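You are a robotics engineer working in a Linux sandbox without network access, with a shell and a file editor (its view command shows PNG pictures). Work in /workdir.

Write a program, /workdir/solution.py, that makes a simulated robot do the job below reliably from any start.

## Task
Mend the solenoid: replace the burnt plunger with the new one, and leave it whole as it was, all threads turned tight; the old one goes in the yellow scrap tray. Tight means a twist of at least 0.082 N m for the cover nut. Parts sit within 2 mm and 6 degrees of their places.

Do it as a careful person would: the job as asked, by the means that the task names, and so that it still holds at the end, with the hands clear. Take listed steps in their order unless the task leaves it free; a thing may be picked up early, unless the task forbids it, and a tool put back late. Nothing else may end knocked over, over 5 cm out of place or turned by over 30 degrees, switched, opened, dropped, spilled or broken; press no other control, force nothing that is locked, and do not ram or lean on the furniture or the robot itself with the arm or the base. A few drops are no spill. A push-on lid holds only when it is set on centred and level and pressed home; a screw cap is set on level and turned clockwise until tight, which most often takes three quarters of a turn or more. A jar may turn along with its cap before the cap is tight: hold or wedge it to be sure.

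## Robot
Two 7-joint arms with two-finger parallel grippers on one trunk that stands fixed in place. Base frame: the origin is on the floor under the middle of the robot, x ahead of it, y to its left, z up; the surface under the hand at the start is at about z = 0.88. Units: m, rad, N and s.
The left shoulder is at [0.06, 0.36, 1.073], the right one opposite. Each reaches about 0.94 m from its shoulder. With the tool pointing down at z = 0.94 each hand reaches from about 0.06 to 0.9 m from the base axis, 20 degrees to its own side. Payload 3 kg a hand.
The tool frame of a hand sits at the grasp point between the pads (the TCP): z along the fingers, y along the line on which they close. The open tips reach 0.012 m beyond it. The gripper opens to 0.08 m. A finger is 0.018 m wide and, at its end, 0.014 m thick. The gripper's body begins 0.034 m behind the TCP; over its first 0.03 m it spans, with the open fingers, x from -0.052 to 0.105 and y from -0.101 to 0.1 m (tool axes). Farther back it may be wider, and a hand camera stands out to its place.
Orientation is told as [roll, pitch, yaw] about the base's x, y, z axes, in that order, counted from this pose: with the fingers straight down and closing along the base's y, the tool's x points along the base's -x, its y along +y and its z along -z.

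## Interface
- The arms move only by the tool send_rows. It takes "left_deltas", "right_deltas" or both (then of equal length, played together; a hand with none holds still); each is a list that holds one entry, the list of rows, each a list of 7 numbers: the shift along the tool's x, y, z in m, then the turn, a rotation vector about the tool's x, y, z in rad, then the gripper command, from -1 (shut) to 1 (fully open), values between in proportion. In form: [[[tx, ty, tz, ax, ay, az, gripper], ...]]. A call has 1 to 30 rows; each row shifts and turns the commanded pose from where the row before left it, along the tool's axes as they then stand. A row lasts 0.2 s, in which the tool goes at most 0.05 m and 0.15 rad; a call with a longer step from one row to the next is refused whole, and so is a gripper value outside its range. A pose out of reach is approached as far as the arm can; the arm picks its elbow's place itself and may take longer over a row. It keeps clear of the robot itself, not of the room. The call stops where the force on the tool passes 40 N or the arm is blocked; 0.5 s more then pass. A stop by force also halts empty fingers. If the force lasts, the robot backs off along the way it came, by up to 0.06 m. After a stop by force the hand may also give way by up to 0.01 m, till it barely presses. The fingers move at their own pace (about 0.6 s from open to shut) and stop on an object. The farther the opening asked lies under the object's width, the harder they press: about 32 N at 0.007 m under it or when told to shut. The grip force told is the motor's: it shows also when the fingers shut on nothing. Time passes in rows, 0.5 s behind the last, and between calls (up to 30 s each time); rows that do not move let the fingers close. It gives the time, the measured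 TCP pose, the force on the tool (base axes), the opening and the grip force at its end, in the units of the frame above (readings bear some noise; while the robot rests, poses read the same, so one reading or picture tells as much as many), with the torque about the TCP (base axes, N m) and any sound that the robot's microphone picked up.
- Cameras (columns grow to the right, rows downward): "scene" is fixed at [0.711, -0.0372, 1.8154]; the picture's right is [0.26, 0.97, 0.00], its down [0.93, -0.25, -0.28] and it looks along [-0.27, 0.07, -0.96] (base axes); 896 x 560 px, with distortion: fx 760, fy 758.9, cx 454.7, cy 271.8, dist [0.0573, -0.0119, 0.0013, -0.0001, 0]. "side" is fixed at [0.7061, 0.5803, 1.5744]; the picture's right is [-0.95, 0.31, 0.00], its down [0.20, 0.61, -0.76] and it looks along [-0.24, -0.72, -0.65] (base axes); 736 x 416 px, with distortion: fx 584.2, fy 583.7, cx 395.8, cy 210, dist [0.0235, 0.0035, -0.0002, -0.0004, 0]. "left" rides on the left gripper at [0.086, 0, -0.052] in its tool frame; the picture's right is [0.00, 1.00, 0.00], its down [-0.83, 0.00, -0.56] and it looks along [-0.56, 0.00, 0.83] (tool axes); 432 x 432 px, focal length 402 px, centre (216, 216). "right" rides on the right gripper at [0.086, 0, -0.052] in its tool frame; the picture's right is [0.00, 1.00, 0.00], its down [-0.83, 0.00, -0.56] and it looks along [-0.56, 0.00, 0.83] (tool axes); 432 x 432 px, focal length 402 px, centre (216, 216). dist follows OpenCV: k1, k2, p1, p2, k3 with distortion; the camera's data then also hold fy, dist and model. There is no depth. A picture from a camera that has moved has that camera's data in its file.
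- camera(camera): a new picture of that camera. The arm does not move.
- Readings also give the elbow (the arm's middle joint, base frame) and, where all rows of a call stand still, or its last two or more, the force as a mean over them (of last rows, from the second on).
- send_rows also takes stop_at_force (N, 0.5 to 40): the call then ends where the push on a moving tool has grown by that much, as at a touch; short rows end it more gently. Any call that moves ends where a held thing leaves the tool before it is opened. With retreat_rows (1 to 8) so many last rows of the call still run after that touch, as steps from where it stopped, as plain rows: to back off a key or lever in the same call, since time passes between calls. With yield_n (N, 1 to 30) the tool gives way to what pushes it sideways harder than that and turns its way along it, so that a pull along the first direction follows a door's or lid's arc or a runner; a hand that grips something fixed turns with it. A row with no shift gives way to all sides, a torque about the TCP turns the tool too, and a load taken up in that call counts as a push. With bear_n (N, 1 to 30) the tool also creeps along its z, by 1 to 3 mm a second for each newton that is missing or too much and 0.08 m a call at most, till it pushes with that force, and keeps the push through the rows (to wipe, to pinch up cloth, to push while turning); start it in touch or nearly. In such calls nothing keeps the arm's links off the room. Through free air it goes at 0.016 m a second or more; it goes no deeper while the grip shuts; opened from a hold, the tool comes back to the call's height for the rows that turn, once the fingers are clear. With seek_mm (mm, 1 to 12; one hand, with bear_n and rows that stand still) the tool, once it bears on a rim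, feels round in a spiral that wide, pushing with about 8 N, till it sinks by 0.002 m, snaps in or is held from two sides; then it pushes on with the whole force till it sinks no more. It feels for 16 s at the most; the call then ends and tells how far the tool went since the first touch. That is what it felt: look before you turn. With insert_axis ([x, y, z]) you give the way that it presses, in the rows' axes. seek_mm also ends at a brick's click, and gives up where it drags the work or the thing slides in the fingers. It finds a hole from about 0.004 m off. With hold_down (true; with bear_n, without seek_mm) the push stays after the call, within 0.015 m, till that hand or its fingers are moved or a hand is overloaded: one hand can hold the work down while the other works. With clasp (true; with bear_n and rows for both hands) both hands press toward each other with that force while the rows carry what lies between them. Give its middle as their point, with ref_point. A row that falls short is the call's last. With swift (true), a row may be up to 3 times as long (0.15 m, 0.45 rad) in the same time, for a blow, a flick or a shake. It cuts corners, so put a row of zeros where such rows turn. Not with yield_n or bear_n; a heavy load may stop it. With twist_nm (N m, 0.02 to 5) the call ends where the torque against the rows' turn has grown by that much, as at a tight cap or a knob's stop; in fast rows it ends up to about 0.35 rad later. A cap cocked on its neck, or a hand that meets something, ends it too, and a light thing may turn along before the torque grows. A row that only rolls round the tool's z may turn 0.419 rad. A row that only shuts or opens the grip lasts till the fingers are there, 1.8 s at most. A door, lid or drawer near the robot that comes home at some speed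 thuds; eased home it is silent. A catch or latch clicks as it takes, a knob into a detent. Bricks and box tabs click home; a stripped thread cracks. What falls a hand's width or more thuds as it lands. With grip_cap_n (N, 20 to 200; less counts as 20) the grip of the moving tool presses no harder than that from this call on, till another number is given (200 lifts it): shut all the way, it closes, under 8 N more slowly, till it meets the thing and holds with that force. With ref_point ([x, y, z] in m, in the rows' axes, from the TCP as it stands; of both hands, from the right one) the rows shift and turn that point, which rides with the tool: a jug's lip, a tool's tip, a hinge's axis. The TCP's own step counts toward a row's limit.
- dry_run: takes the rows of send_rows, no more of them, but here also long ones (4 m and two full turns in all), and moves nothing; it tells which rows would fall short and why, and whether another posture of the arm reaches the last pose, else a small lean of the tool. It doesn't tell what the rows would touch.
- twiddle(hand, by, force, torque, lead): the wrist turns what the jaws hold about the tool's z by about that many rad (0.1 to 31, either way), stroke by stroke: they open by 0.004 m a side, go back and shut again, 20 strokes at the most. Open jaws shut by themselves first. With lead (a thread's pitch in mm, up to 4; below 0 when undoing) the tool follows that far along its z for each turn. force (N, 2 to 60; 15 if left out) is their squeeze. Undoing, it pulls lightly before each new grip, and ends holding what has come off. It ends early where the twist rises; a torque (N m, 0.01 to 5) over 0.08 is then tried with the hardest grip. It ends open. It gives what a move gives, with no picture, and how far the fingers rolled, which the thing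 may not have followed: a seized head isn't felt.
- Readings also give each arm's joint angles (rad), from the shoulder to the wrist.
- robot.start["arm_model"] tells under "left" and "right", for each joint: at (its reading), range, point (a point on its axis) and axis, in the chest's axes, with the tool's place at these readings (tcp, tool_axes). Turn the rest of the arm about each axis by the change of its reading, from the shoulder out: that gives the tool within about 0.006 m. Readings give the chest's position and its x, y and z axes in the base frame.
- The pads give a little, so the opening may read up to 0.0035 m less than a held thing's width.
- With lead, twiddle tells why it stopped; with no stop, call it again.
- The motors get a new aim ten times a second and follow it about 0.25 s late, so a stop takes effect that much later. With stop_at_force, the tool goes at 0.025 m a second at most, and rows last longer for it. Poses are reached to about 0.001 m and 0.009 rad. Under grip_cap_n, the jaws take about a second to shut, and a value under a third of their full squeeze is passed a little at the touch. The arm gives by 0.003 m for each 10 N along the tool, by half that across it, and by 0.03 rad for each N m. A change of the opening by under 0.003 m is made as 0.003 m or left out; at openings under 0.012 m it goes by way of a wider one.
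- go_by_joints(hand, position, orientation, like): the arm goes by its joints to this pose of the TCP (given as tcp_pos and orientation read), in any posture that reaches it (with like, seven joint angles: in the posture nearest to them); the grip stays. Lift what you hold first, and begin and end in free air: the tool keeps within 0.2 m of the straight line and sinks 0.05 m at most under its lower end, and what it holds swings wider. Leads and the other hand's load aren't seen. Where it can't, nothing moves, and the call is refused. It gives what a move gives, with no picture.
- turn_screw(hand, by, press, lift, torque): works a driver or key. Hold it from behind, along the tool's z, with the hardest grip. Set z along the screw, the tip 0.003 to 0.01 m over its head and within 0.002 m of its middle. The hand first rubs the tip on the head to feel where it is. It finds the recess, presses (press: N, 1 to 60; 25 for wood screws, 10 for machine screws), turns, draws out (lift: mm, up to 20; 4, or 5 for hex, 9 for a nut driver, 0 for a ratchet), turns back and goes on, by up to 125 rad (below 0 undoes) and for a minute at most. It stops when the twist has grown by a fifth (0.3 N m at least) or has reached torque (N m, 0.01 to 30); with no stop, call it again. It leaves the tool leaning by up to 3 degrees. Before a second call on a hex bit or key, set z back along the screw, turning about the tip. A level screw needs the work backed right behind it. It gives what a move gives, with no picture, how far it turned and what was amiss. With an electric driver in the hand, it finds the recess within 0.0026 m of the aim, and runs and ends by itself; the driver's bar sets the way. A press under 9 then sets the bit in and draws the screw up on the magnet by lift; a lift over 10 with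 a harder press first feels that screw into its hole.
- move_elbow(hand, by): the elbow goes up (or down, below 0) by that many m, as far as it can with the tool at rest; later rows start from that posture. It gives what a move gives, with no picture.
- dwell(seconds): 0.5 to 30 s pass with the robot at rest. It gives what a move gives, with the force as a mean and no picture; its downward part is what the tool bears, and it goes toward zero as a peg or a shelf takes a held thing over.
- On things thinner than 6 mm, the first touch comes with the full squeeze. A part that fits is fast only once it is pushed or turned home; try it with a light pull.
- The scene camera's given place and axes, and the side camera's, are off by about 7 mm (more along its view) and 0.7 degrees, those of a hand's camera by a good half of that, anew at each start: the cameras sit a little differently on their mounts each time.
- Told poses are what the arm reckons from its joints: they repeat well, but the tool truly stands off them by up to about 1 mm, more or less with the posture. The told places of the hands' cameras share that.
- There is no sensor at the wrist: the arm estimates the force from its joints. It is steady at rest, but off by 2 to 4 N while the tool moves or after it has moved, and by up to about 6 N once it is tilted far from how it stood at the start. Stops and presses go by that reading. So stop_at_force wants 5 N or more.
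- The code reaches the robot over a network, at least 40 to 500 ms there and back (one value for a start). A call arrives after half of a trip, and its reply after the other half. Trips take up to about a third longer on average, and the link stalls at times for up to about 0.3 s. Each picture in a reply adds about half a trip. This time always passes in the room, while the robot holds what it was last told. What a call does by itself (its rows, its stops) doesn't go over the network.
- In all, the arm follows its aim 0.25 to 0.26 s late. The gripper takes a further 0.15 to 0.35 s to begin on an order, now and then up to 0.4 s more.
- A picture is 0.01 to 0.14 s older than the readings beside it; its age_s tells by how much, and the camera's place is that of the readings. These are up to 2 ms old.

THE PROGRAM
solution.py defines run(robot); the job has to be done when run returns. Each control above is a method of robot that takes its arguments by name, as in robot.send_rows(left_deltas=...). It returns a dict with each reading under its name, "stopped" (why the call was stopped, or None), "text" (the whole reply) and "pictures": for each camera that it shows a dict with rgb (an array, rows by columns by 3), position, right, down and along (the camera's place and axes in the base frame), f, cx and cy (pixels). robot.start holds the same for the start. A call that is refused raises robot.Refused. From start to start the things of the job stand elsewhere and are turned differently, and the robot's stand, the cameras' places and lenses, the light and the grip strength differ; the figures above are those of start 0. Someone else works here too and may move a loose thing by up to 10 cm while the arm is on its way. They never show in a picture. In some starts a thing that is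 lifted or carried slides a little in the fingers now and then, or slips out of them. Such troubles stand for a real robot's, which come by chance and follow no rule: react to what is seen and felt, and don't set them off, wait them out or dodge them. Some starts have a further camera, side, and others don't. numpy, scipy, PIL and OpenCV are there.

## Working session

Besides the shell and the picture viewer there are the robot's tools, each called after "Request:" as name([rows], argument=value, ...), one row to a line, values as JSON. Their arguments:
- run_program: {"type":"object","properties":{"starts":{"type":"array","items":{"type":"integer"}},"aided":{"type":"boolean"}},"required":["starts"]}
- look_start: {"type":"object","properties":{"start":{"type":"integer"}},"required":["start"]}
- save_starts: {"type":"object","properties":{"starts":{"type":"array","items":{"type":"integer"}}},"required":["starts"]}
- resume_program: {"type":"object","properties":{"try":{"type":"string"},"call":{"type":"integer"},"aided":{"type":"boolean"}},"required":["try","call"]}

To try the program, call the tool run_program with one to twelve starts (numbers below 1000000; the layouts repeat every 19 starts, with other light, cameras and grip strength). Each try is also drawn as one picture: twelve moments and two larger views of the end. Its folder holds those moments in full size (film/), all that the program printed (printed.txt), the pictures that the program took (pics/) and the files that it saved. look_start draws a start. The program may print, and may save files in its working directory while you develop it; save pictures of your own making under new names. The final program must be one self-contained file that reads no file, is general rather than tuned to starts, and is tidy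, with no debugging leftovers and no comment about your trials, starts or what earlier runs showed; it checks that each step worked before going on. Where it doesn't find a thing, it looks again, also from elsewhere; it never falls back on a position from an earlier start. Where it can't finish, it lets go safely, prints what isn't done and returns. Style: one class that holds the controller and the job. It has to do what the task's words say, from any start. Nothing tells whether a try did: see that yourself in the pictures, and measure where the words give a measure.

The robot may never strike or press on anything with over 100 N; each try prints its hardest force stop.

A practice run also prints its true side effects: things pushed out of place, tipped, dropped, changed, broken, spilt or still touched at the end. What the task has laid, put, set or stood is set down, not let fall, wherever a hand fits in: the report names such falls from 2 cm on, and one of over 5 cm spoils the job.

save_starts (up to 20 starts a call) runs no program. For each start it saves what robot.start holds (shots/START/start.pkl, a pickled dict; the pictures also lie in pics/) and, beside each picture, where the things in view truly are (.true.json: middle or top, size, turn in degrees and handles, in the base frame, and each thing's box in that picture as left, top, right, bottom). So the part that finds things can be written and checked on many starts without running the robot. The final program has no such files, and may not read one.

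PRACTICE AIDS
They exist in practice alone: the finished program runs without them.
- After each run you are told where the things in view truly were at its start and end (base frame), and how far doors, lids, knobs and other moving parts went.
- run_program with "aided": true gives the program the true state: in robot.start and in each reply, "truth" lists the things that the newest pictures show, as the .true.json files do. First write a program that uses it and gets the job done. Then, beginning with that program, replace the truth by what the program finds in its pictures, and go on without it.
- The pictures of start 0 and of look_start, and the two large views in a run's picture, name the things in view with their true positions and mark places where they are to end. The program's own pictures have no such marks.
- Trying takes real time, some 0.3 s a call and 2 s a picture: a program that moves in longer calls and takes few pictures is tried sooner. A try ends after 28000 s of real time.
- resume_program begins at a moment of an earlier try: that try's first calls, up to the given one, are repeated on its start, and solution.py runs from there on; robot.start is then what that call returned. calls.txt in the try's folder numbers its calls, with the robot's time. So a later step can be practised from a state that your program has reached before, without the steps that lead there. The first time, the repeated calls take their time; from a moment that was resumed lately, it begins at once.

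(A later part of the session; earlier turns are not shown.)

View /workdir/runs/037_start304/film.png

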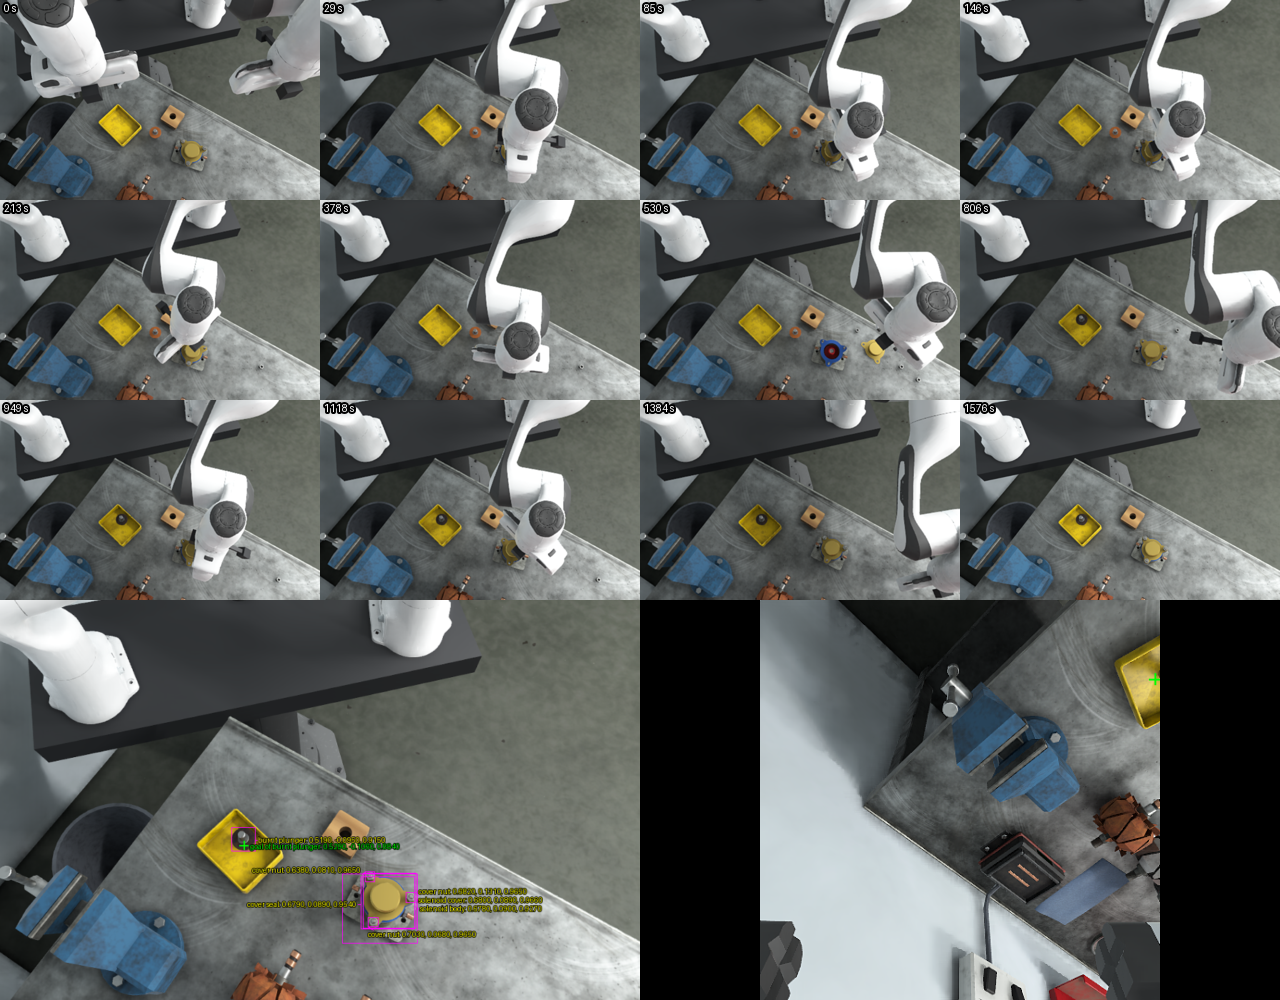

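Request:
run_program(starts=[312,313,314,315,316,317,318,319,320,321,322,323])

```text
start 312: the program ran to its end; ended at 1269 s after 518 calls; force stops 0; side effects: none; picture: runs/039_start312/film.png
truly, at the start (base frame, m): solenoid body middle [0.672, 0.126, 0.927], turned -27.0 degrees; new plunger middle [0.685, 0.016, 0.911], turned 17.0 degrees; cover seal middle [0.673, 0.127, 0.954], turned -27.0 degrees; solenoid cover middle [0.673, 0.128, 0.966], turned -27.0 degrees; cover nut middle [0.688, 0.155, 0.965], turned -27.0 degrees; cover nut middle [0.631, 0.119, 0.965], turned -27.0 degrees; cover nut middle [0.691, 0.089, 0.965], turned -27.0 degrees; yellow scrap tray top [0.583, -0.178, 0.884], turned -65.0 degrees; yellow scrap tray middle [0.583, -0.178, 0.894], turned -65.0 degrees; wooden plunger block middle [0.599, -0.029, 0.891], turned -66.0 degrees; shaft nut middle [0.865, 0.28, 1.026], turned -70.0 degrees; ribbed pulley middle [0.865, 0.28, 1.017], turned -70.0 degrees; fitted regulator middle [0.841, 0.5, 1.022], turned -90.0 degrees; pulley-up alternator middle [0.865, 0.28, 0.956], turned -70.0 degrees; rusty rotor middle [0.863, 0.02, 0.929], turned -90.0 degrees
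truly, at the end (base frame, m): solenoid body middle [0.678, 0.127, 0.927], turned -30.0 degrees; new plunger middle [0.675, 0.122, 0.931], turned 147.0 degrees; cover seal middle [0.679, 0.128, 0.954], turned -30.0 degrees; solenoid cover middle [0.679, 0.129, 0.966], turned -30.0 degrees; cover nut middle [0.695, 0.156, 0.965], turned 103.0 degrees; cover nut middle [0.637, 0.122, 0.965], turned 100.0 degrees; cover nut middle [0.694, 0.089, 0.965], turned 98.0 degrees; burnt plunger middle [0.573, -0.167, 0.915], turned -53.0 degrees; yellow scrap tray top [0.583, -0.178, 0.884], turned -65.0 degrees
truly, parts that move: upper right drawer slides from 0 (shut) to 320 (open) mm: 0 at the start, 0 to 0 on the way, 0 at the end; upper middle drawer slides from 0 (shut) to 320 (open) mm: 0 at the start, 0 to 0 on the way, 0 at the end; lower right drawer slides from 0 (shut) to 320 (open) mm: 0 at the start, 0 to 0 on the way, 0 at the end; vice jaw slides from 0 (shut) to 90 (open) mm: 30 at the start, 30 to 30 on the way, 30 at the end; vice handle turns from 0 (shut) to 6480 (open) degrees: 2160 at the start, 2160 to 2160 on the way, 2160 at the end
The solenoid is mended.

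start 313: the program ran to its end; ended at 1389 s after 543 calls; force stops 0; side effects: none; picture: runs/039_start313/film.png
truly, at the start (base frame, m): solenoid body middle [0.587, 0.163, 0.927], turned -56.0 degrees; new plunger middle [0.641, -0.017, 0.911], turned -56.0 degrees; cover seal middle [0.588, 0.164, 0.954], turned -56.0 degrees; solenoid cover middle [0.588, 0.165, 0.966], turned -56.0 degrees; cover nut middle [0.614, 0.182, 0.965], turned -56.0 degrees; cover nut middle [0.548, 0.177, 0.965], turned -56.0 degrees; cover nut middle [0.585, 0.122, 0.965], turned -56.0 degrees; yellow scrap tray top [0.561, -0.143, 0.884], turned -92.0 degrees; shaft nut middle [0.815, 0.33, 1.026], turned -70.0 degrees; ribbed pulley middle [0.815, 0.33, 1.017], turned -70.0 degrees; yellow scrap tray middle [0.561, -0.143, 0.894], turned -92.0 degrees; pulley-up alternator middle [0.815, 0.33, 0.956], turned -70.0 degrees; wooden plunger block middle [0.54, -0.004, 0.891], turned -71.0 degrees; regulator screw middle [0.801, 0.526, 1.009], turned -90.0 degrees; bright rotor middle [0.813, 0.19, 0.929], turned -90.0 degrees; vice jaw middle [0.86, -0.228, 0.958], slid to 0.03 (shut 0.0, open 0.09)
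truly, at the end (base frame, m): solenoid body middle [0.587, 0.158, 0.927], turned -61.0 degrees; new plunger middle [0.583, 0.155, 0.931], turned -61.0 degrees; cover seal middle [0.588, 0.158, 0.954], turned -61.0 degrees; solenoid cover middle [0.589, 0.159, 0.966], turned -61.0 degrees; cover nut middle [0.616, 0.174, 0.965], turned 66.0 degrees; cover nut middle [0.549, 0.175, 0.965], turned 62.0 degrees; cover nut middle [0.582, 0.117, 0.965], turned 62.0 degrees; burnt plunger middle [0.55, -0.133, 0.915], turned -110.0 degrees; yellow scrap tray top [0.561, -0.143, 0.884], turned -92.0 degrees
truly, parts that move: vice jaw slides from 0 (shut) to 90 (open) mm: 30 at the start, 30 to 30 on the way, 30 at the end; upper right drawer slides from 0 (shut) to 320 (open) mm: 0 at the start, 0 to 0 on the way, 0 at the end; upper middle drawer slides from 0 (shut) to 320 (open) mm: 0 at the start, 0 to 0 on the way, 0 at the end; lower right drawer slides from 0 (shut) to 320 (open) mm: 0 at the start, 0 to 0 on the way, 0 at the end; vice handle turns from 0 (shut) to 6480 (open) degrees: 2160 at the start, 2160 to 2160 on the way, 2160 at the end
Trying again: the new plunger is no longer under the hand.
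Trying again: the new plunger has been moved.
The solenoid is mended.

start 314: the program ran to its end; ended at 1343 s after 500 calls; force stops 0; side effects: none; picture: runs/039_start314/film.png
truly, at the start (base frame, m): solenoid body middle [0.725, 0.151, 0.927], turned -121.0 degrees; new plunger middle [0.598, 0.119, 0.911], turned 129.0 degrees; cover seal middle [0.726, 0.15, 0.954], turned -121.0 degrees; solenoid cover middle [0.727, 0.149, 0.966], turned -121.0 degrees; cover nut middle [0.753, 0.134, 0.965], turned -121.0 degrees; cover nut middle [0.721, 0.192, 0.965], turned -121.0 degrees; cover nut middle [0.687, 0.134, 0.965], turned -121.0 degrees; yellow scrap tray top [0.699, -0.152, 0.884], turned -102.0 degrees; yellow scrap tray middle [0.699, -0.152, 0.894], turned -102.0 degrees; wooden plunger block middle [0.61, 0.015, 0.891], turned -77.0 degrees
truly, at the end (base frame, m): solenoid body middle [0.72, 0.15, 0.927], turned -122.0 degrees; new plunger middle [0.716, 0.153, 0.931], turned 111.0 degrees; cover seal middle [0.721, 0.149, 0.954], turned -122.0 degrees; solenoid cover middle [0.722, 0.149, 0.966], turned -122.0 degrees; cover nut middle [0.748, 0.132, 0.965], turned 7.0 degrees; cover nut middle [0.717, 0.191, 0.965], turned 6.0 degrees; cover nut middle [0.682, 0.135, 0.965], turned 7.0 degrees; burnt plunger middle [0.692, -0.146, 0.915], turned 172.0 degrees; yellow scrap tray top [0.699, -0.152, 0.884], turned -102.0 degrees
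truly, parts that move: upper right drawer slides from 0 (shut) to 320 (open) mm: 0 at the start, 0 to 0 on the way, 0 at the end; upper middle drawer slides from 0 (shut) to 320 (open) mm: 0 at the start, 0 to 0 on the way, 0 at the end; lower right drawer slides from 0 (shut) to 320 (open) mm: 0 at the start, 0 to 0 on the way, 0 at the end; vice jaw slides from 0 (shut) to 90 (open) mm: 30 at the start, 30 to 30 on the way, 30 at the end; vice handle turns from 0 (shut) to 6480 (open) degrees: 2160 at the start, 2160 to 2160 on the way, 2160 at the end
The solenoid is mended.

start 315: the program ran to its end; ended at 1425 s after 556 calls; force stops 0; side effects: none; picture: runs/039_start315/film.png
truly, at the start (base frame, m): solenoid body middle [0.501, 0.118, 0.927], turned -115.0 degrees; new plunger middle [0.622, 0.08, 0.911], turned -175.0 degrees; cover seal middle [0.502, 0.118, 0.954], turned -115.0 degrees; solenoid cover middle [0.503, 0.117, 0.966], turned -115.0 degrees; cover nut middle [0.531, 0.104, 0.965], turned -115.0 degrees; cover nut middle [0.493, 0.159, 0.965], turned -115.0 degrees; cover nut middle [0.465, 0.099, 0.965], turned -115.0 degrees; yellow scrap tray top [0.548, -0.202, 0.884], turned -80.0 degrees; wooden plunger block middle [0.511, -0.005, 0.891], turned -86.0 degrees; yellow scrap tray middle [0.548, -0.202, 0.894], turned -80.0 degrees; shaft nut middle [0.765, 0.28, 1.026], turned -70.0 degrees; fitted regulator middle [0.741, 0.5, 1.022], turned -90.0 degrees; regulator screw middle [0.751, 0.476, 1.009], turned -90.0 degrees; ribbed pulley middle [0.765, 0.28, 1.017], turned -70.0 degrees; rusty rotor middle [0.763, 0.02, 0.929], turned -90.0 degrees; pulley-up alternator middle [0.765, 0.28, 0.956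], turned -70.0 degrees
truly, at the end (base frame, m): solenoid body middle [0.507, 0.118, 0.927], turned -121.0 degrees; new plunger middle [0.503, 0.121, 0.931], turned -85.0 degrees; cover seal middle [0.509, 0.118, 0.954], turned -121.0 degrees; solenoid cover middle [0.509, 0.117, 0.966], turned -121.0 degrees; cover nut middle [0.536, 0.101, 0.965], turned 1.0 degrees; cover nut middle [0.504, 0.16, 0.965], turned 7.0 degrees; cover nut middle [0.469, 0.103, 0.965], turned 3.0 degrees; burnt plunger middle [0.538, -0.191, 0.915], turned -96.0 degrees; yellow scrap tray top [0.548, -0.202, 0.884], turned -80.0 degrees
truly, parts that move: upper right drawer slides from 0 (shut) to 320 (open) mm: 0 at the start, 0 to 0 on the way, 0 at the end; upper middle drawer slides from 0 (shut) to 320 (open) mm: 0 at the start, 0 to 0 on the way, 0 at the end; vice jaw slides from 0 (shut) to 90 (open) mm: 30 at the start, 30 to 30 on the way, 30 at the end; vice handle turns from 0 (shut) to 6480 (open) degrees: 2160 at the start, 2160 to 2160 on the way, 2160 at the end
Trying again: the arc shield is no longer under the hand.
Trying again: the arc shield has been moved.
The solenoid is mended.

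start 316: the program ran to its end; ended at 1368 s after 515 calls; force stops 0; side effects: none; picture: runs/039_start316/film.png
truly, at the start (base frame, m): solenoid body middle [0.601, 0.273, 0.927], turned -73.0 degrees; new plunger middle [0.557, 0.166, 0.911], turned 163.0 degrees; cover seal middle [0.602, 0.273, 0.954], turned -73.0 degrees; solenoid cover middle [0.603, 0.274, 0.966], turned -73.0 degrees; cover nut middle [0.633, 0.282, 0.965], turned -73.0 degrees; cover nut middle [0.568, 0.298, 0.965], turned -73.0 degrees; cover nut middle [0.587, 0.234, 0.965], turned -73.0 degrees; yellow scrap tray top [0.592, -0.069, 0.884], turned -103.0 degrees; yellow scrap tray middle [0.592, -0.069, 0.894], turned -103.0 degrees; wooden plunger block middle [0.638, 0.135, 0.891], turned -55.0 degrees
truly, at the end (base frame, m): solenoid body middle [0.6, 0.266, 0.927], turned -69.0 degrees; new plunger middle [0.595, 0.264, 0.931], turned 124.0 degrees; cover seal middle [0.601, 0.266, 0.954], turned -69.0 degrees; solenoid cover middle [0.602, 0.267, 0.966], turned -69.0 degrees; cover nut middle [0.631, 0.278, 0.965], turned 57.0 degrees; cover nut middle [0.565, 0.289, 0.965], turned 58.0 degrees; cover nut middle [0.589, 0.226, 0.965], turned 58.0 degrees; burnt plunger middle [0.581, -0.06, 0.915], turned -103.0 degrees; yellow scrap tray top [0.592, -0.069, 0.884], turned -103.0 degrees
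truly, parts that move: upper right drawer slides from 0 (shut) to 320 (open) mm: 0 at the start, 0 to 0 on the way, 0 at the end; lower right drawer slides from 0 (shut) to 320 (open) mm: 0 at the start, 0 to 0 on the way, 0 at the end; upper middle drawer slides from 0 (shut) to 320 (open) mm: 0 at the start, 0 to 0 on the way, 0 at the end; vice jaw slides from 0 (shut) to 90 (open) mm: 30 at the start, 30 to 30 on the way, 30 at the end; vice handle turns from 0 (shut) to 6480 (open) degrees: 2160 at the start, 2160 to 2160 on the way, 2160 at the end
The solenoid is mended.

start 317: the program ran to its end; ended at 1339 s after 540 calls; force stops 0; side effects: none; picture: runs/039_start317/film.png
truly, at the start (base frame, m): solenoid body middle [0.68, 0.14, 0.927], turned -81.0 degrees; new plunger middle [0.765, -0.106, 0.911], turned -162.0 degrees; cover seal middle [0.682, 0.141, 0.954], turned -81.0 degrees; solenoid cover middle [0.683, 0.141, 0.966], turned -81.0 degrees; cover nut middle [0.713, 0.146, 0.965], turned -81.0 degrees; cover nut middle [0.651, 0.169, 0.965], turned -81.0 degrees; cover nut middle [0.662, 0.103, 0.965], turned -81.0 degrees; yellow scrap tray top [0.643, -0.204, 0.884], turned -76.0 degrees; yellow scrap tray middle [0.643, -0.204, 0.894], turned -76.0 degrees; wooden plunger block middle [0.574, -0.065, 0.891], turned -59.0 degrees; shaft nut middle [0.865, 0.28, 1.026], turned -70.0 degrees; ribbed pulley middle [0.865, 0.28, 1.017], turned -70.0 degrees; regulator screw middle [0.851, 0.476, 1.009], turned -90.0 degrees; fitted regulator middle [0.841, 0.5, 1.022], turned -90.0 degrees; pulley-up alternator middle [0.865, 0.28, 0.956], turned -70.0 degrees; regulator screw middle [0.851, 0.523, 1.009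], turned -90.0 degrees
truly, at the end (base frame, m): solenoid body middle [0.684, 0.138, 0.927], turned -89.0 degrees; new plunger middle [0.679, 0.139, 0.931], turned -12.0 degrees; cover seal middle [0.685, 0.138, 0.954], turned -89.0 degrees; solenoid cover middle [0.686, 0.138, 0.966], turned -89.0 degrees; cover nut middle [0.717, 0.139, 0.965], turned 98.0 degrees; cover nut middle [0.659, 0.171, 0.965], turned 39.0 degrees; cover nut middle [0.66, 0.105, 0.965], turned 36.0 degrees; burnt plunger middle [0.637, -0.198, 0.915], turned -74.0 degrees; yellow scrap tray top [0.643, -0.204, 0.884], turned -76.0 degrees
truly, parts that move: upper right drawer slides from 0 (shut) to 320 (open) mm: 0 at the start, 0 to 0 on the way, 0 at the end; upper middle drawer slides from 0 (shut) to 320 (open) mm: 0 at the start, 0 to 0 on the way, 0 at the end; vice jaw slides from 0 (shut) to 90 (open) mm: 30 at the start, 30 to 30 on the way, 30 at the end; vice handle turns from 0 (shut) to 6480 (open) degrees: 2160 at the start, 2160 to 2160 on the way, 2160 at the end
Trying again: the arc shield is no longer under the hand.
The solenoid is mended.

start 318: the program ran to its end; ended at 1334 s after 532 calls; force stops 0; side effects: none; picture: runs/039_start318/film.png
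truly, at the start (base frame, m): solenoid body middle [0.563, 0.284, 0.927], turned -79.0 degrees; new plunger middle [0.619, 0.17, 0.911], turned -152.0 degrees; cover seal middle [0.564, 0.284, 0.954], turned -79.0 degrees; solenoid cover middle [0.565, 0.284, 0.966], turned -79.0 degrees; cover nut middle [0.595, 0.29, 0.965], turned -79.0 degrees; cover nut middle [0.532, 0.312, 0.965], turned -79.0 degrees; cover nut middle [0.545, 0.246, 0.965], turned -79.0 degrees; yellow scrap tray top [0.595, -0.108, 0.884], turned -111.0 degrees; yellow scrap tray middle [0.595, -0.108, 0.894], turned -111.0 degrees; wooden plunger block middle [0.632, 0.082, 0.891], turned -125.0 degrees; fitted regulator middle [0.791, 0.6, 1.022], turned -90.0 degrees
truly, at the end (base frame, m): solenoid body middle [0.567, 0.287, 0.927], turned -82.0 degrees; new plunger middle [0.561, 0.286, 0.931], turned 5.0 degrees; cover seal middle [0.568, 0.287, 0.954], turned -82.0 degrees; solenoid cover middle [0.569, 0.287, 0.966], turned -82.0 degrees; cover nut middle [0.6, 0.291, 0.965], turned -14.0 degrees; cover nut middle [0.538, 0.316, 0.965], turned 44.0 degrees; cover nut middle [0.547, 0.25, 0.965], turned 43.0 degrees; burnt plunger middle [0.584, -0.098, 0.915], turned -112.0 degrees; yellow scrap tray top [0.595, -0.109, 0.884], turned -111.0 degrees
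truly, parts that move: upper right drawer slides from 0 (shut) to 320 (open) mm: 0 at the start, 0 to 0 on the way, 0 at the end; lower right drawer slides from 0 (shut) to 320 (open) mm: 0 at the start, 0 to 0 on the way, 0 at the end; vice jaw slides from 0 (shut) to 90 (open) mm: 30 at the start, 30 to 30 on the way, 30 at the end; vice handle turns from 0 (shut) to 6480 (open) degrees: 2160 at the start, 2160 to 2160 on the way, 2160 at the end
Trying again: the arc shield slipped out of the fingers.
Trying again: the arc shield slipped out of the fingers.
The solenoid is mended.

start 319: the program ran to its end; ended at 1475 s after 600 calls; force stops 0; side effects: none; picture: runs/039_start319/film.png
truly, at the start (base frame, m): solenoid body middle [0.546, 0.014, 0.927], turned -85.0 degrees; new plunger middle [0.554, 0.144, 0.911], turned 51.0 degrees; cover seal middle [0.547, 0.014, 0.954], turned -85.0 degrees; solenoid cover middle [0.548, 0.015, 0.966], turned -85.0 degrees; cover nut middle [0.579, 0.017, 0.965], turned -85.0 degrees; cover nut middle [0.518, 0.045, 0.965], turned -85.0 degrees; cover nut middle [0.524, -0.021, 0.965], turned -85.0 degrees; yellow scrap tray top [0.544, -0.21, 0.884], turned -93.0 degrees; shaft nut middle [0.815, 0.23, 1.026], turned -70.0 degrees; ribbed pulley middle [0.815, 0.23, 1.017], turned -70.0 degrees; pulley-up alternator middle [0.815, 0.23, 0.956], turned -70.0 degrees; yellow scrap tray middle [0.544, -0.21, 0.894], turned -93.0 degrees; vice jaw middle [0.86, -0.328, 0.958], slid to 0.03 (shut 0.0, open 0.09); wooden plunger block middle [0.539, -0.1, 0.891], turned -83.0 degrees; bright rotor middle [0.813, 0.09, 0.929], turned -90.0 degrees; vice handle middle [0.86, -0.415, 0.942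], turned to 2160.0 degrees (shut 0.0, open 6480.0)
truly, at the end (base frame, m): solenoid body middle [0.545, 0.014, 0.927], turned -101.0 degrees; new plunger middle [0.54, 0.015, 0.931], turned -35.0 degrees; cover seal middle [0.547, 0.014, 0.954], turned -100.0 degrees; solenoid cover middle [0.547, 0.014, 0.966], turned -100.0 degrees; cover nut middle [0.578, 0.008, 0.965], turned 25.0 degrees; cover nut middle [0.527, 0.051, 0.965], turned 23.0 degrees; cover nut middle [0.515, -0.014, 0.965], turned 25.0 degrees; burnt plunger middle [0.535, -0.199, 0.915], turned -113.0 degrees; yellow scrap tray top [0.544, -0.21, 0.884], turned -93.0 degrees
truly, parts that move: vice jaw slides from 0 (shut) to 90 (open) mm: 30 at the start, 30 to 30 on the way, 30 at the end; vice handle turns from 0 (shut) to 6480 (open) degrees: 2160 at the start, 2160 to 2160 on the way, 2160 at the end; upper right drawer slides from 0 (shut) to 320 (open) mm: 0 at the start, 0 to 0 on the way, 0 at the end; lower right drawer slides from 0 (shut) to 320 (open) mm: 0 at the start, 0 to 0 on the way, 0 at the end; upper middle drawer slides from 0 (shut) to 320 (open) mm: 0 at the start, 0 to 0 on the way, 0 at the end; lower middle drawer slides from 0 (shut) to 320 (open) mm: 0 at the start, 0 to 0 on the way, 0 at the end
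Trying again: the cover nut slipped out of the fingers.
Trying again: the new plunger is no longer under the hand.
Trying again: the arc shield slid in the fingers.
Trying again: the arc shield slid in the fingers.
The solenoid is mended.

start 320: the program ran to its end; ended at 1303 s after 505 calls; force stops 0; side effects: none; picture: runs/039_start320/film.png
truly, at the start (base frame, m): solenoid body middle [0.658, 0.147, 0.927], turned -165.0 degrees; new plunger middle [0.538, -0.064, 0.911], turned -114.0 degrees; cover seal middle [0.658, 0.146, 0.954], turned -165.0 degrees; solenoid cover middle [0.658, 0.145, 0.966], turned -165.0 degrees; cover nut middle [0.666, 0.115, 0.965], turned -165.0 degrees; cover nut middle [0.683, 0.179, 0.965], turned -165.0 degrees; cover nut middle [0.619, 0.162, 0.965], turned -165.0 degrees; yellow scrap tray top [0.379, -0.189, 0.884], turned -152.0 degrees; rusty rotor middle [0.695, -0.172, 0.929], turned -135.0 degrees; bright rotor middle [0.78, -0.087, 0.929], turned -135.0 degrees; shaft nut middle [0.88, 0.011, 1.026], turned -115.0 degrees; ribbed pulley middle [0.88, 0.011, 1.017], turned -115.0 degrees; wooden plunger block middle [0.472, 0.012, 0.891], turned -123.0 degrees; pulley-up alternator middle [0.88, 0.011, 0.956], turned -115.0 degrees; vice jaw middle [0.518, -0.416, 0.958], slid to 0.03 (shut 0.0, open 0.09); yellow scrap tray middle [0.379, -0.189, 0.894], turned -152.0 degrees
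truly, at the end (base frame, m): solenoid body middle [0.657, 0.148, 0.927], turned -166.0 degrees; new plunger middle [0.656, 0.152, 0.931], turned -135.0 degrees; cover seal middle [0.657, 0.146, 0.954], turned -165.0 degrees; solenoid cover middle [0.658, 0.145, 0.966], turned -166.0 degrees; cover nut middle [0.665, 0.115, 0.965], turned -39.0 degrees; cover nut middle [0.683, 0.18, 0.965], turned -39.0 degrees; cover nut middle [0.619, 0.163, 0.965], turned -39.0 degrees; burnt plunger middle [0.371, -0.176, 0.915], turned 98.0 degrees; yellow scrap tray top [0.379, -0.189, 0.884], turned -152.0 degrees; vice jaw middle [0.518, -0.416, 0.958], slid to 0.03 (shut 0.0, open 0.09)
truly, parts that move: vice jaw slides from 0 (shut) to 90 (open) mm: 30 at the start, 30 to 30 on the way, 30 at the end; upper right drawer slides from 0 (shut) to 320 (open) mm: 0 at the start, 0 to 0 on the way, 0 at the end; vice handle turns from 0 (shut) to 6480 (open) degrees: 2160 at the start, 2160 to 2160 on the way, 2160 at the end; lower right drawer slides from 0 (shut) to 320 (open) mm: 0 at the start, 0 to 0 on the way, 0 at the end
The solenoid is mended.

start 321: the program ran to its end; ended at 1445 s after 578 calls; force stops 0; side effects: none; picture: runs/039_start321/film.png
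truly, at the start (base frame, m): solenoid body middle [0.624, 0.004, 0.927], turned -132.0 degrees; new plunger middle [0.627, 0.161, 0.911], turned 119.0 degrees; cover seal middle [0.625, 0.003, 0.954], turned -132.0 degrees; solenoid cover middle [0.625, 0.003, 0.966], turned -132.0 degrees; cover nut middle [0.648, -0.018, 0.965], turned -132.0 degrees; cover nut middle [0.628, 0.045, 0.965], turned -132.0 degrees; cover nut middle [0.583, -0.004, 0.965], turned -132.0 degrees; yellow scrap tray top [0.408, -0.054, 0.884], turned -148.0 degrees; vice jaw middle [0.588, -0.345, 0.958], slid to 0.03 (shut 0.0, open 0.09); vice handle middle [0.527, -0.407, 0.942], turned to 2160.0 degrees (shut 0.0, open 6480.0); wooden plunger block middle [0.481, 0.05, 0.891], turned -152.0 degrees; yellow scrap tray middle [0.408, -0.054, 0.894], turned -148.0 degrees; rusty rotor middle [0.766, -0.101, 0.929], turned -135.0 degrees; ribbed pulley middle [0.951, 0.081, 1.017], turned -115.0 degrees
truly, at the end (base frame, m): solenoid body middle [0.623, 0.004, 0.927], turned -145.0 degrees; new plunger middle [0.62, 0.008, 0.931], turned 170.0 degrees; cover seal middle [0.624, 0.003, 0.954], turned -145.0 degrees; solenoid cover middle [0.624, 0.002, 0.966], turned -145.0 degrees; cover nut middle [0.642, -0.024, 0.965], turned -22.0 degrees; cover nut middle [0.636, 0.043, 0.965], turned -20.0 degrees; cover nut middle [0.581, 0.005, 0.965], turned -21.0 degrees; burnt plunger middle [0.399, -0.045, 0.915], turned 126.0 degrees; yellow scrap tray top [0.408, -0.054, 0.884], turned -148.0 degrees
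truly, parts that move: vice jaw slides from 0 (shut) to 90 (open) mm: 30 at the start, 30 to 30 on the way, 30 at the end; vice handle turns from 0 (shut) to 6480 (open) degrees: 2160 at the start, 2160 to 2160 on the way, 2160 at the end; upper right drawer slides from 0 (shut) to 320 (open) mm: 0 at the start, 0 to 0 on the way, 0 at the end
Trying again: the cover nut slipped out of the fingers.
Trying again: the new plunger slid in the fingers.
Trying again: the cover slid in the fingers.
Trying again: the cover nut slid in the fingers.
The solenoid is mended.

start 322: the program ran to its end; ended at 1323 s after 509 calls; force stops 0; side effects: none; picture: runs/039_start322/film.png
truly, at the start (base frame, m): solenoid body middle [0.73, 0.254, 0.927], turned -100.0 degrees; new plunger middle [0.627, 0.253, 0.911], turned -144.0 degrees; cover seal middle [0.731, 0.254, 0.954], turned -100.0 degrees; solenoid cover middle [0.732, 0.254, 0.966], turned -100.0 degrees; cover nut middle [0.762, 0.248, 0.965], turned -100.0 degrees; cover nut middle [0.711, 0.291, 0.965], turned -100.0 degrees; cover nut middle [0.7, 0.226, 0.965], turned -100.0 degrees; yellow scrap tray top [0.767, -0.001, 0.884], turned -92.0 degrees; wooden plunger block middle [0.627, 0.096, 0.891], turned -116.0 degrees; yellow scrap tray middle [0.767, -0.001, 0.894], turned -92.0 degrees; vice jaw middle [0.96, -0.128, 0.958], slid to 0.03 (shut 0.0, open 0.09); ribbed pulley middle [0.915, 0.43, 1.017], turned -70.0 degrees
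truly, at the end (base frame, m): solenoid body middle [0.736, 0.251, 0.927], turned -109.0 degrees; new plunger middle [0.73, 0.252, 0.931], turned -102.0 degrees; cover seal middle [0.738, 0.25, 0.954], turned -108.0 degrees; solenoid cover middle [0.738, 0.25, 0.966], turned -108.0 degrees; cover nut middle [0.767, 0.24, 0.965], turned 17.0 degrees; cover nut middle [0.723, 0.29, 0.965], turned 40.0 degrees; cover nut middle [0.702, 0.227, 0.965], turned 18.0 degrees; burnt plunger middle [0.756, 0.003, 0.915], turned 149.0 degrees; yellow scrap tray top [0.767, -0.001, 0.884], turned -92.0 degrees
truly, parts that move: vice jaw slides from 0 (shut) to 90 (open) mm: 30 at the start, 30 to 30 on the way, 30 at the end; upper right drawer slides from 0 (shut) to 320 (open) mm: 0 at the start, 0 to 0 on the way, 0 at the end; lower right drawer slides from 0 (shut) to 320 (open) mm: 0 at the start, 0 to 0 on the way, 0 at the end; upper middle drawer slides from 0 (shut) to 320 (open) mm: 0 at the start, 0 to 0 on the way, 0 at the end; vice handle turns from 0 (shut) to 6480 (open) degrees: 2160 at the start, 2160 to 2160 on the way, 2160 at the end; lower middle drawer slides from 0 (shut) to 320 (open) mm: 0 at the start, 0 to 0 on the way, 0 at the end
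The solenoid is mended.

start 323: the program ran to its end; ended at 1540 s after 595 calls; force stops 0; side effects: none; picture: runs/039_start323/film.png
truly, at the start (base frame, m): solenoid body middle [0.683, 0.088, 0.927], turned -123.0 degrees; new plunger middle [0.587, 0.0, 0.911], turned 172.0 degrees; cover seal middle [0.684, 0.087, 0.954], turned -123.0 degrees; solenoid cover middle [0.685, 0.086, 0.966], turned -123.0 degrees; cover nut middle [0.711, 0.07, 0.965], turned -123.0 degrees; cover nut middle [0.68, 0.129, 0.965], turned -123.0 degrees; cover nut middle [0.644, 0.073, 0.965], turned -123.0 degrees; yellow scrap tray top [0.529, -0.106, 0.884], turned -147.0 degrees; yellow scrap tray middle [0.529, -0.106, 0.894], turned -147.0 degrees; vice jaw middle [0.588, -0.345, 0.958], slid to 0.03 (shut 0.0, open 0.09); rusty rotor middle [0.766, -0.101, 0.929], turned -135.0 degrees; wooden plunger block middle [0.542, 0.071, 0.891], turned -137.0 degrees; bright rotor middle [0.851, -0.016, 0.929], turned -135.0 degrees
truly, at the end (base frame, m): solenoid body middle [0.688, 0.085, 0.927], turned -136.0 degrees; new plunger middle [0.684, 0.089, 0.931], turned -87.0 degrees; cover seal middle [0.689, 0.084, 0.954], turned -136.0 degrees; solenoid cover middle [0.69, 0.084, 0.966], turned -136.0 degrees; cover nut middle [0.711, 0.062, 0.965], turned -133.0 degrees; cover nut middle [0.695, 0.126, 0.965], turned -9.0 degrees; cover nut middle [0.647, 0.08, 0.965], turned 47.0 degrees; burnt plunger middle [0.519, -0.094, 0.915], turned 148.0 degrees; yellow scrap tray top [0.529, -0.106, 0.884], turned -147.0 degrees
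truly, parts that move: vice jaw slides from 0 (shut) to 90 (open) mm: 30 at the start, 30 to 30 on the way, 30 at the end; upper right drawer slides from 0 (shut) to 320 (open) mm: 0 at the start, 0 to 0 on the way, 0 at the end; vice handle turns from 0 (shut) to 6480 (open) degrees: 2160 at the start, 2160 to 2160 on the way, 2160 at the end; lower right drawer slides from 0 (shut) to 320 (open) mm: 0 at the start, 0 to 0 on the way, 0 at the end
Trying again: the cover nut slid in the fingers.
Trying again: the cover nut slid in the fingers.
Trying again: the cover nut slipped out of the fingers.
The solenoid is mended.
```

```bash
cd /workdir; cmp solution.py my/solution_036_final.py && echo same; cat dev/r2.py; grep -n twiddle runs/039_start322/calls.txt | tail -20; tail -5 runs/039_start322/calls.txt; cat build.py
```

```text
same

def run(robot):
    start = dict(robot.start); o = robot.camera(camera='left'); start['pictures'] = o['pictures']
    spy = Spy(robot); spy.start = start; j = spy.owner = Dev(spy); j.opening = NUT.opening
    def truth():
        T = robot.camera(camera='left')['truth']
        return [t for t in T if t['name'] == 'solenoid body'][0], [t for t in T if t['name'] == 'cover nut']
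    j.rise(0.07, 0.01); print()
    for target in ((0.582, 0.101), (0.604, 0.038)):
        body, nuts = truth(); nut = min(nuts, key=lambda t: apart(np.array(t['centre']), np.array(target)))
        c = np.array(nut['centre']); mid = np.mean([t['centre'] for t in nuts], 0) if len(nuts) == 3 else np.array(body['centre'])
        work = np.radians(body['yaw'] + 90); work += TURN / 3 * round((bearing(c - mid) - work) / (TURN / 3))
        work = j.middle_yaw(c) + wrap(work - j.middle_yaw(c), np.pi)
        yaw = work + wrap(np.radians(nut['yaw'] - body['yaw']), STROKE)
        j.move(at_height(c, 1.04), yaw); j.move(at_height(c, 0.995), yaw); j.lower(at_height(c, 0.88 + j.grip_height(j.nuts[0])), yaw, step=0.003)
        for tq in (0.0, 0.085, 0.12):
            text = ''
            if tq:
                j.grip(SHUT); gap = j.readings['left_finger_gap']
                j.readings = robot.twiddle(hand='left', by=0.2, force=30, torque=tq, lead=1.0); j.opening = NUT.opening
                text = gap, j.readings['text'].split('chest axes')[1].split('\n')[1:]
            body, nuts = truth(); nut = min(nuts, key=lambda t: apart(np.array(t['centre']), c))
            print(tq, 'body', body['yaw'], 'nut', nut['centre'], nut['yaw'], 'rel', (nut['yaw'] - body['yaw']) % 60, text)
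        j.rise(0.07, 0.01)
374:374 888.6 s twiddle
378:378 906.0 s twiddle
380:380 912.9 s twiddle
432:432 1063.6 s twiddle
436:436 1073.8 s twiddle
440:440 1089.5 s twiddle
442:442 1102.3 s twiddle
444:444 1115.1 s twiddle
494:494 1264.5 s twiddle
498:498 1274.6 s twiddle
502:502 1290.2 s twiddle
504:504 1302.9 s twiddle
506:506 1315.7 s twiddle
505 1304.2 s send_rows
506 1315.7 s twiddle
507 1317.2 s send_rows
508 1318.7 s send_rows
509 1322.5 s send_rows
import sys,glob,re
src=''.join(open(f).read() for f in sorted(glob.glob('/workdir/src/*.py')))
if len(sys.argv)>1 and sys.argv[1]=='final':
    src=''.join(l for l in src.splitlines(True) if not l.rstrip().endswith('# dev'))
else:
    src+=open('/workdir/dev/hooks.py').read()+''.join(open(f).read() for f in sys.argv[1:])
open('/workdir/solution.py','w').write(src); compile(src,'solution.py','exec'); print(src.count('\n'),'lines')
```

```bash
cd /workdir; sed -i 's/for target in ((0.582, 0.101), (0.604, 0.038)):/for target in ((0.723, 0.29), (0.767, 0.24)):/' dev/r2.py; grep -n "for target" dev/r2.py; python build.py dev/r2.py; cat runs/039_start322/printed.txt | tail -20; ls runs/039_start322
```

```text
9:    for target in ((0.723, 0.29), (0.767, 0.24)):
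1801 lines
The solenoid is mended.
calls.txt
film
film.png
pics
printed.txt
solution.py
```

Request:
resume_program(try="039_start322", call=506, aided=true)

```text
start 322: the program ran to its end; ended at 1385 s after 26 calls; force stops 0; side effects: none; picture: runs/040_start322/film.png
truly, at the start (base frame, m): solenoid body middle [0.73, 0.254, 0.927], turned -100.0 degrees; new plunger middle [0.627, 0.253, 0.911], turned -144.0 degrees; cover seal middle [0.731, 0.254, 0.954], turned -100.0 degrees; solenoid cover middle [0.732, 0.254, 0.966], turned -100.0 degrees; cover nut middle [0.762, 0.248, 0.965], turned -100.0 degrees; cover nut middle [0.711, 0.291, 0.965], turned -100.0 degrees; cover nut middle [0.7, 0.226, 0.965], turned -100.0 degrees; yellow scrap tray top [0.767, -0.001, 0.884], turned -92.0 degrees; wooden plunger block middle [0.627, 0.096, 0.891], turned -116.0 degrees; yellow scrap tray middle [0.767, -0.001, 0.894], turned -92.0 degrees; vice jaw middle [0.96, -0.128, 0.958], slid to 0.03 (shut 0.0, open 0.09); ribbed pulley middle [0.915, 0.43, 1.017], turned -70.0 degrees
truly, at the end (base frame, m): solenoid body middle [0.736, 0.251, 0.927], turned -112.0 degrees; new plunger middle [0.731, 0.253, 0.931], turned -105.0 degrees; cover seal middle [0.738, 0.251, 0.954], turned -111.0 degrees; solenoid cover middle [0.739, 0.25, 0.966], turned -111.0 degrees; cover nut middle [0.767, 0.239, 0.965], turned 14.0 degrees; cover nut middle [0.726, 0.291, 0.965], turned 36.0 degrees; cover nut middle [0.701, 0.229, 0.965], turned 15.0 degrees; burnt plunger middle [0.756, 0.003, 0.915], turned 149.0 degrees; yellow scrap tray top [0.767, -0.001, 0.884], turned -92.0 degrees; bright rotor middle [0.913, 0.29, 0.929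], turned -90.0 degrees; rusty rotor middle [0.913, 0.17, 0.929], turned -90.0 degrees; wooden plunger block middle [0.627, 0.096, 0.891], turned -116.0 degrees; pulley-up alternator middle [0.915, 0.43, 0.956], turned -70.0 degrees; yellow scrap tray middle [0.767, -0.001, 0.894], turned -92.0 degrees; upper right drawer middle [0.691, 0.202, 0.736], slid to 0.0 (shut 0.0, open 0.32); blue shop rag middle [1.099, 0.323, 0.881], its own corners [[0.993, 0.356, 0.881], [0.995, 0.355, 0.883], [1.191, 0.379, 0.883], [1.191, 0.382, 0.881]], 55% lying open
truly, parts that move: vice jaw slides from 0 (shut) to 90 (open) mm: 30 at the start, 30 to 30 on the way, 30 at the end; upper right drawer slides from 0 (shut) to 320 (open) mm: 0 at the start, 0 to 0 on the way, 0 at the end; lower right drawer slides from 0 (shut) to 320 (open) mm: 0 at the start, 0 to 0 on the way, 0 at the end; upper middle drawer slides from 0 (shut) to 320 (open) mm: 0 at the start, 0 to 0 on the way, 0 at the end; vice handle turns from 0 (shut) to 6480 (open) degrees: 2160 at the start, 2160 to 2160 on the way, 2160 at the end

0.0 body -109.0 nut [0.723, 0.29, 0.965] 40.0 rel 29.0 
0.085 body -109.0 nut [0.723, 0.29, 0.965] 40.0 rel 29.0 (0.0115, ['fingers rolled: 0.017', 'strokes: 2', 'stopped: the twist at the wrist rose to the torque asked for'])
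0.12 body -109.0 nut [0.723, 0.29, 0.965] 39.0 rel 28.0 (0.0115, ['fingers rolled: 0.017', 'strokes: 2', 'stopped: the twist at the wrist rose to the torque asked for'])
0.0 body -109.0 nut [0.767, 0.24, 0.965] 17.0 rel 6.0 
0.085 body -110.0 nut [0.767, 0.24, 0.965] 16.0 rel 6.0 (0.0115, ['fingers rolled: 0.0', 'strokes: 2', 'stopped: the twist at the wrist rose to the torque asked for'])
0.12 body -112.0 nut [0.767, 0.239, 0.965] 14.0 rel 6.0 (0.0115, ['fingers rolled: 0.017', 'strokes: 2', 'stopped: the twist at the wrist rose to the torque asked for'])
```

```bash
cd /workdir; python build.py final; cmp solution.py my/solution_036_final.py && echo same; grep -nE "open\(|pickle|truth|imwrite|\.save\(|# dev" solution.py; grep -nE "^(class|def|import|from) " solution.py
```

```text
1720 lines
same
2:from itertools import islice
3:from types import SimpleNamespace as Record
5:import cv2
6:import numpy as np
7:from scipy.optimize import least_squares
8:from scipy.spatial.transform import Rotation
17:def wrap(angle, period=TURN):
21:def heading(angle):
25:def bearing(vector):
29:def rotation(vector):
33:def rotation_vector(matrix):
37:def at_height(xy, z):
42:def apart(a, b):
46:def frame(origin, axes=np.eye(3)):
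50:def upright(origin, yaw=0.0):
54:def outward(pose, points):
59:def inward(pose, points):
63:def compose(a, b):
67:def relative(a, b):
71:def yaw_of(pose):
75:def tilt_of(pose):
79:def tool_axes(yaw, lean=0.0):
89:def circle(radius, centre=(0, 0)):
93:def evenly(loop, count):
99:def lugged(radius, tip, taper):
107:def hexagon(radius):
111:def oblong(length, width, corner=6):
116:def prism(colour, bottom, top, outline, *holes, measured=True):
121:def unmeasured(model):
125:def cover_model(z, holes):
130:def plunger_model(colour):
135:def stud_model(z, bare):
147:def part(name, colour, model, period=None, tilts=(), leeway=1.0, **sizes):
163:def on_its_back(kind, width, handle):
194:def camera_pose(picture):
199:def make_view(picture, camera, tool=None, gap=0.0):
215:def colour_maps(view, colour):
226:def project(view, points):
231:def unproject(view, pixels, z):
236:def inside(view, pixels, margin=5):
240:def sample(image, pixels):
246:def finger_hulls(view):
254:def paint(view, hulls, canvas, value):
260:def image_normals(view, points, tangents, normals):
268:def silhouette(solid, eye):
288:def model_edges(view, model, pose, hidden=()):
321:def strongest_step(slope, weight, offsets):
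334:def match_edges(view, edges, reach):
347:def misfit(view, pose, matches):
352:def refine(view, model, guess, slack, reaches=(6, 3, 2, 2), hidden=(), start=None):
384:def standing_slack(kind, height=0.002):
388:def line_up(view, kind, guess, hidden=(), reach=36):
407:def colour_places(view, kind, table):
419:def find_part(view, kind, table, hidden=()):
425:def track(view, kind, pose, hidden=()):
435:def counted_on(fit, old, kind):
442:def hull(kind, pose):
446:def middle_of(kind, pose):
453:def plane_patch(view, pose, half, cell):
460:def nut_pattern(cell):
469:def facing_camera(view, point):
473:def nut_near(view, top, reach):
482:def nut_yaw(view, top):
510:def changed_places(before, after, cells, bare, known):
526:def wires(kind):
545:def edge_scores(view, edges, pose, blur, shifts=np.zeros((1, 3))):
564:def tilted(centre, height, tilt, way, yaw=0.0):
570:def lattice(marks, levels):
574:def polish(score, kind, pose, steps):
588:def fit_by_edges(views, kind, place, levels):
615:def stamp(view, kind, pose):
627:def fit_by_colour(views, kind, place, solenoid, table):
663:def shows_orange(views, pose):
671:def finger_marks(gap):
679:def finger_slopes(view, mount, shifts, offsets):
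690:def mount_by_fingers(views, mount):
699:def mount_by_solenoid(views, fits, mount):
728:def map_value(layer, corner, points):
732:def bare_table(views, cells):
754:def map_table(views, table, centre, half=0.5):
806:class Setback(Exception):
810:class Failure(Exception):
814:def rows_through(pose, goals, opening):
824:def row(opening, shift=(0, 0, 0), turn=(0, 0, 0)):
828:def pinch(kind, lean):
833:def leaning_grasp(kind, pose, yaw, lean):
837:def grasp_outcome(kind, pose, yaw, lean):
855:def thing(kind, fitted=False, stud=None):
867:class SolenoidRepair:
1719:def run(robot):
```

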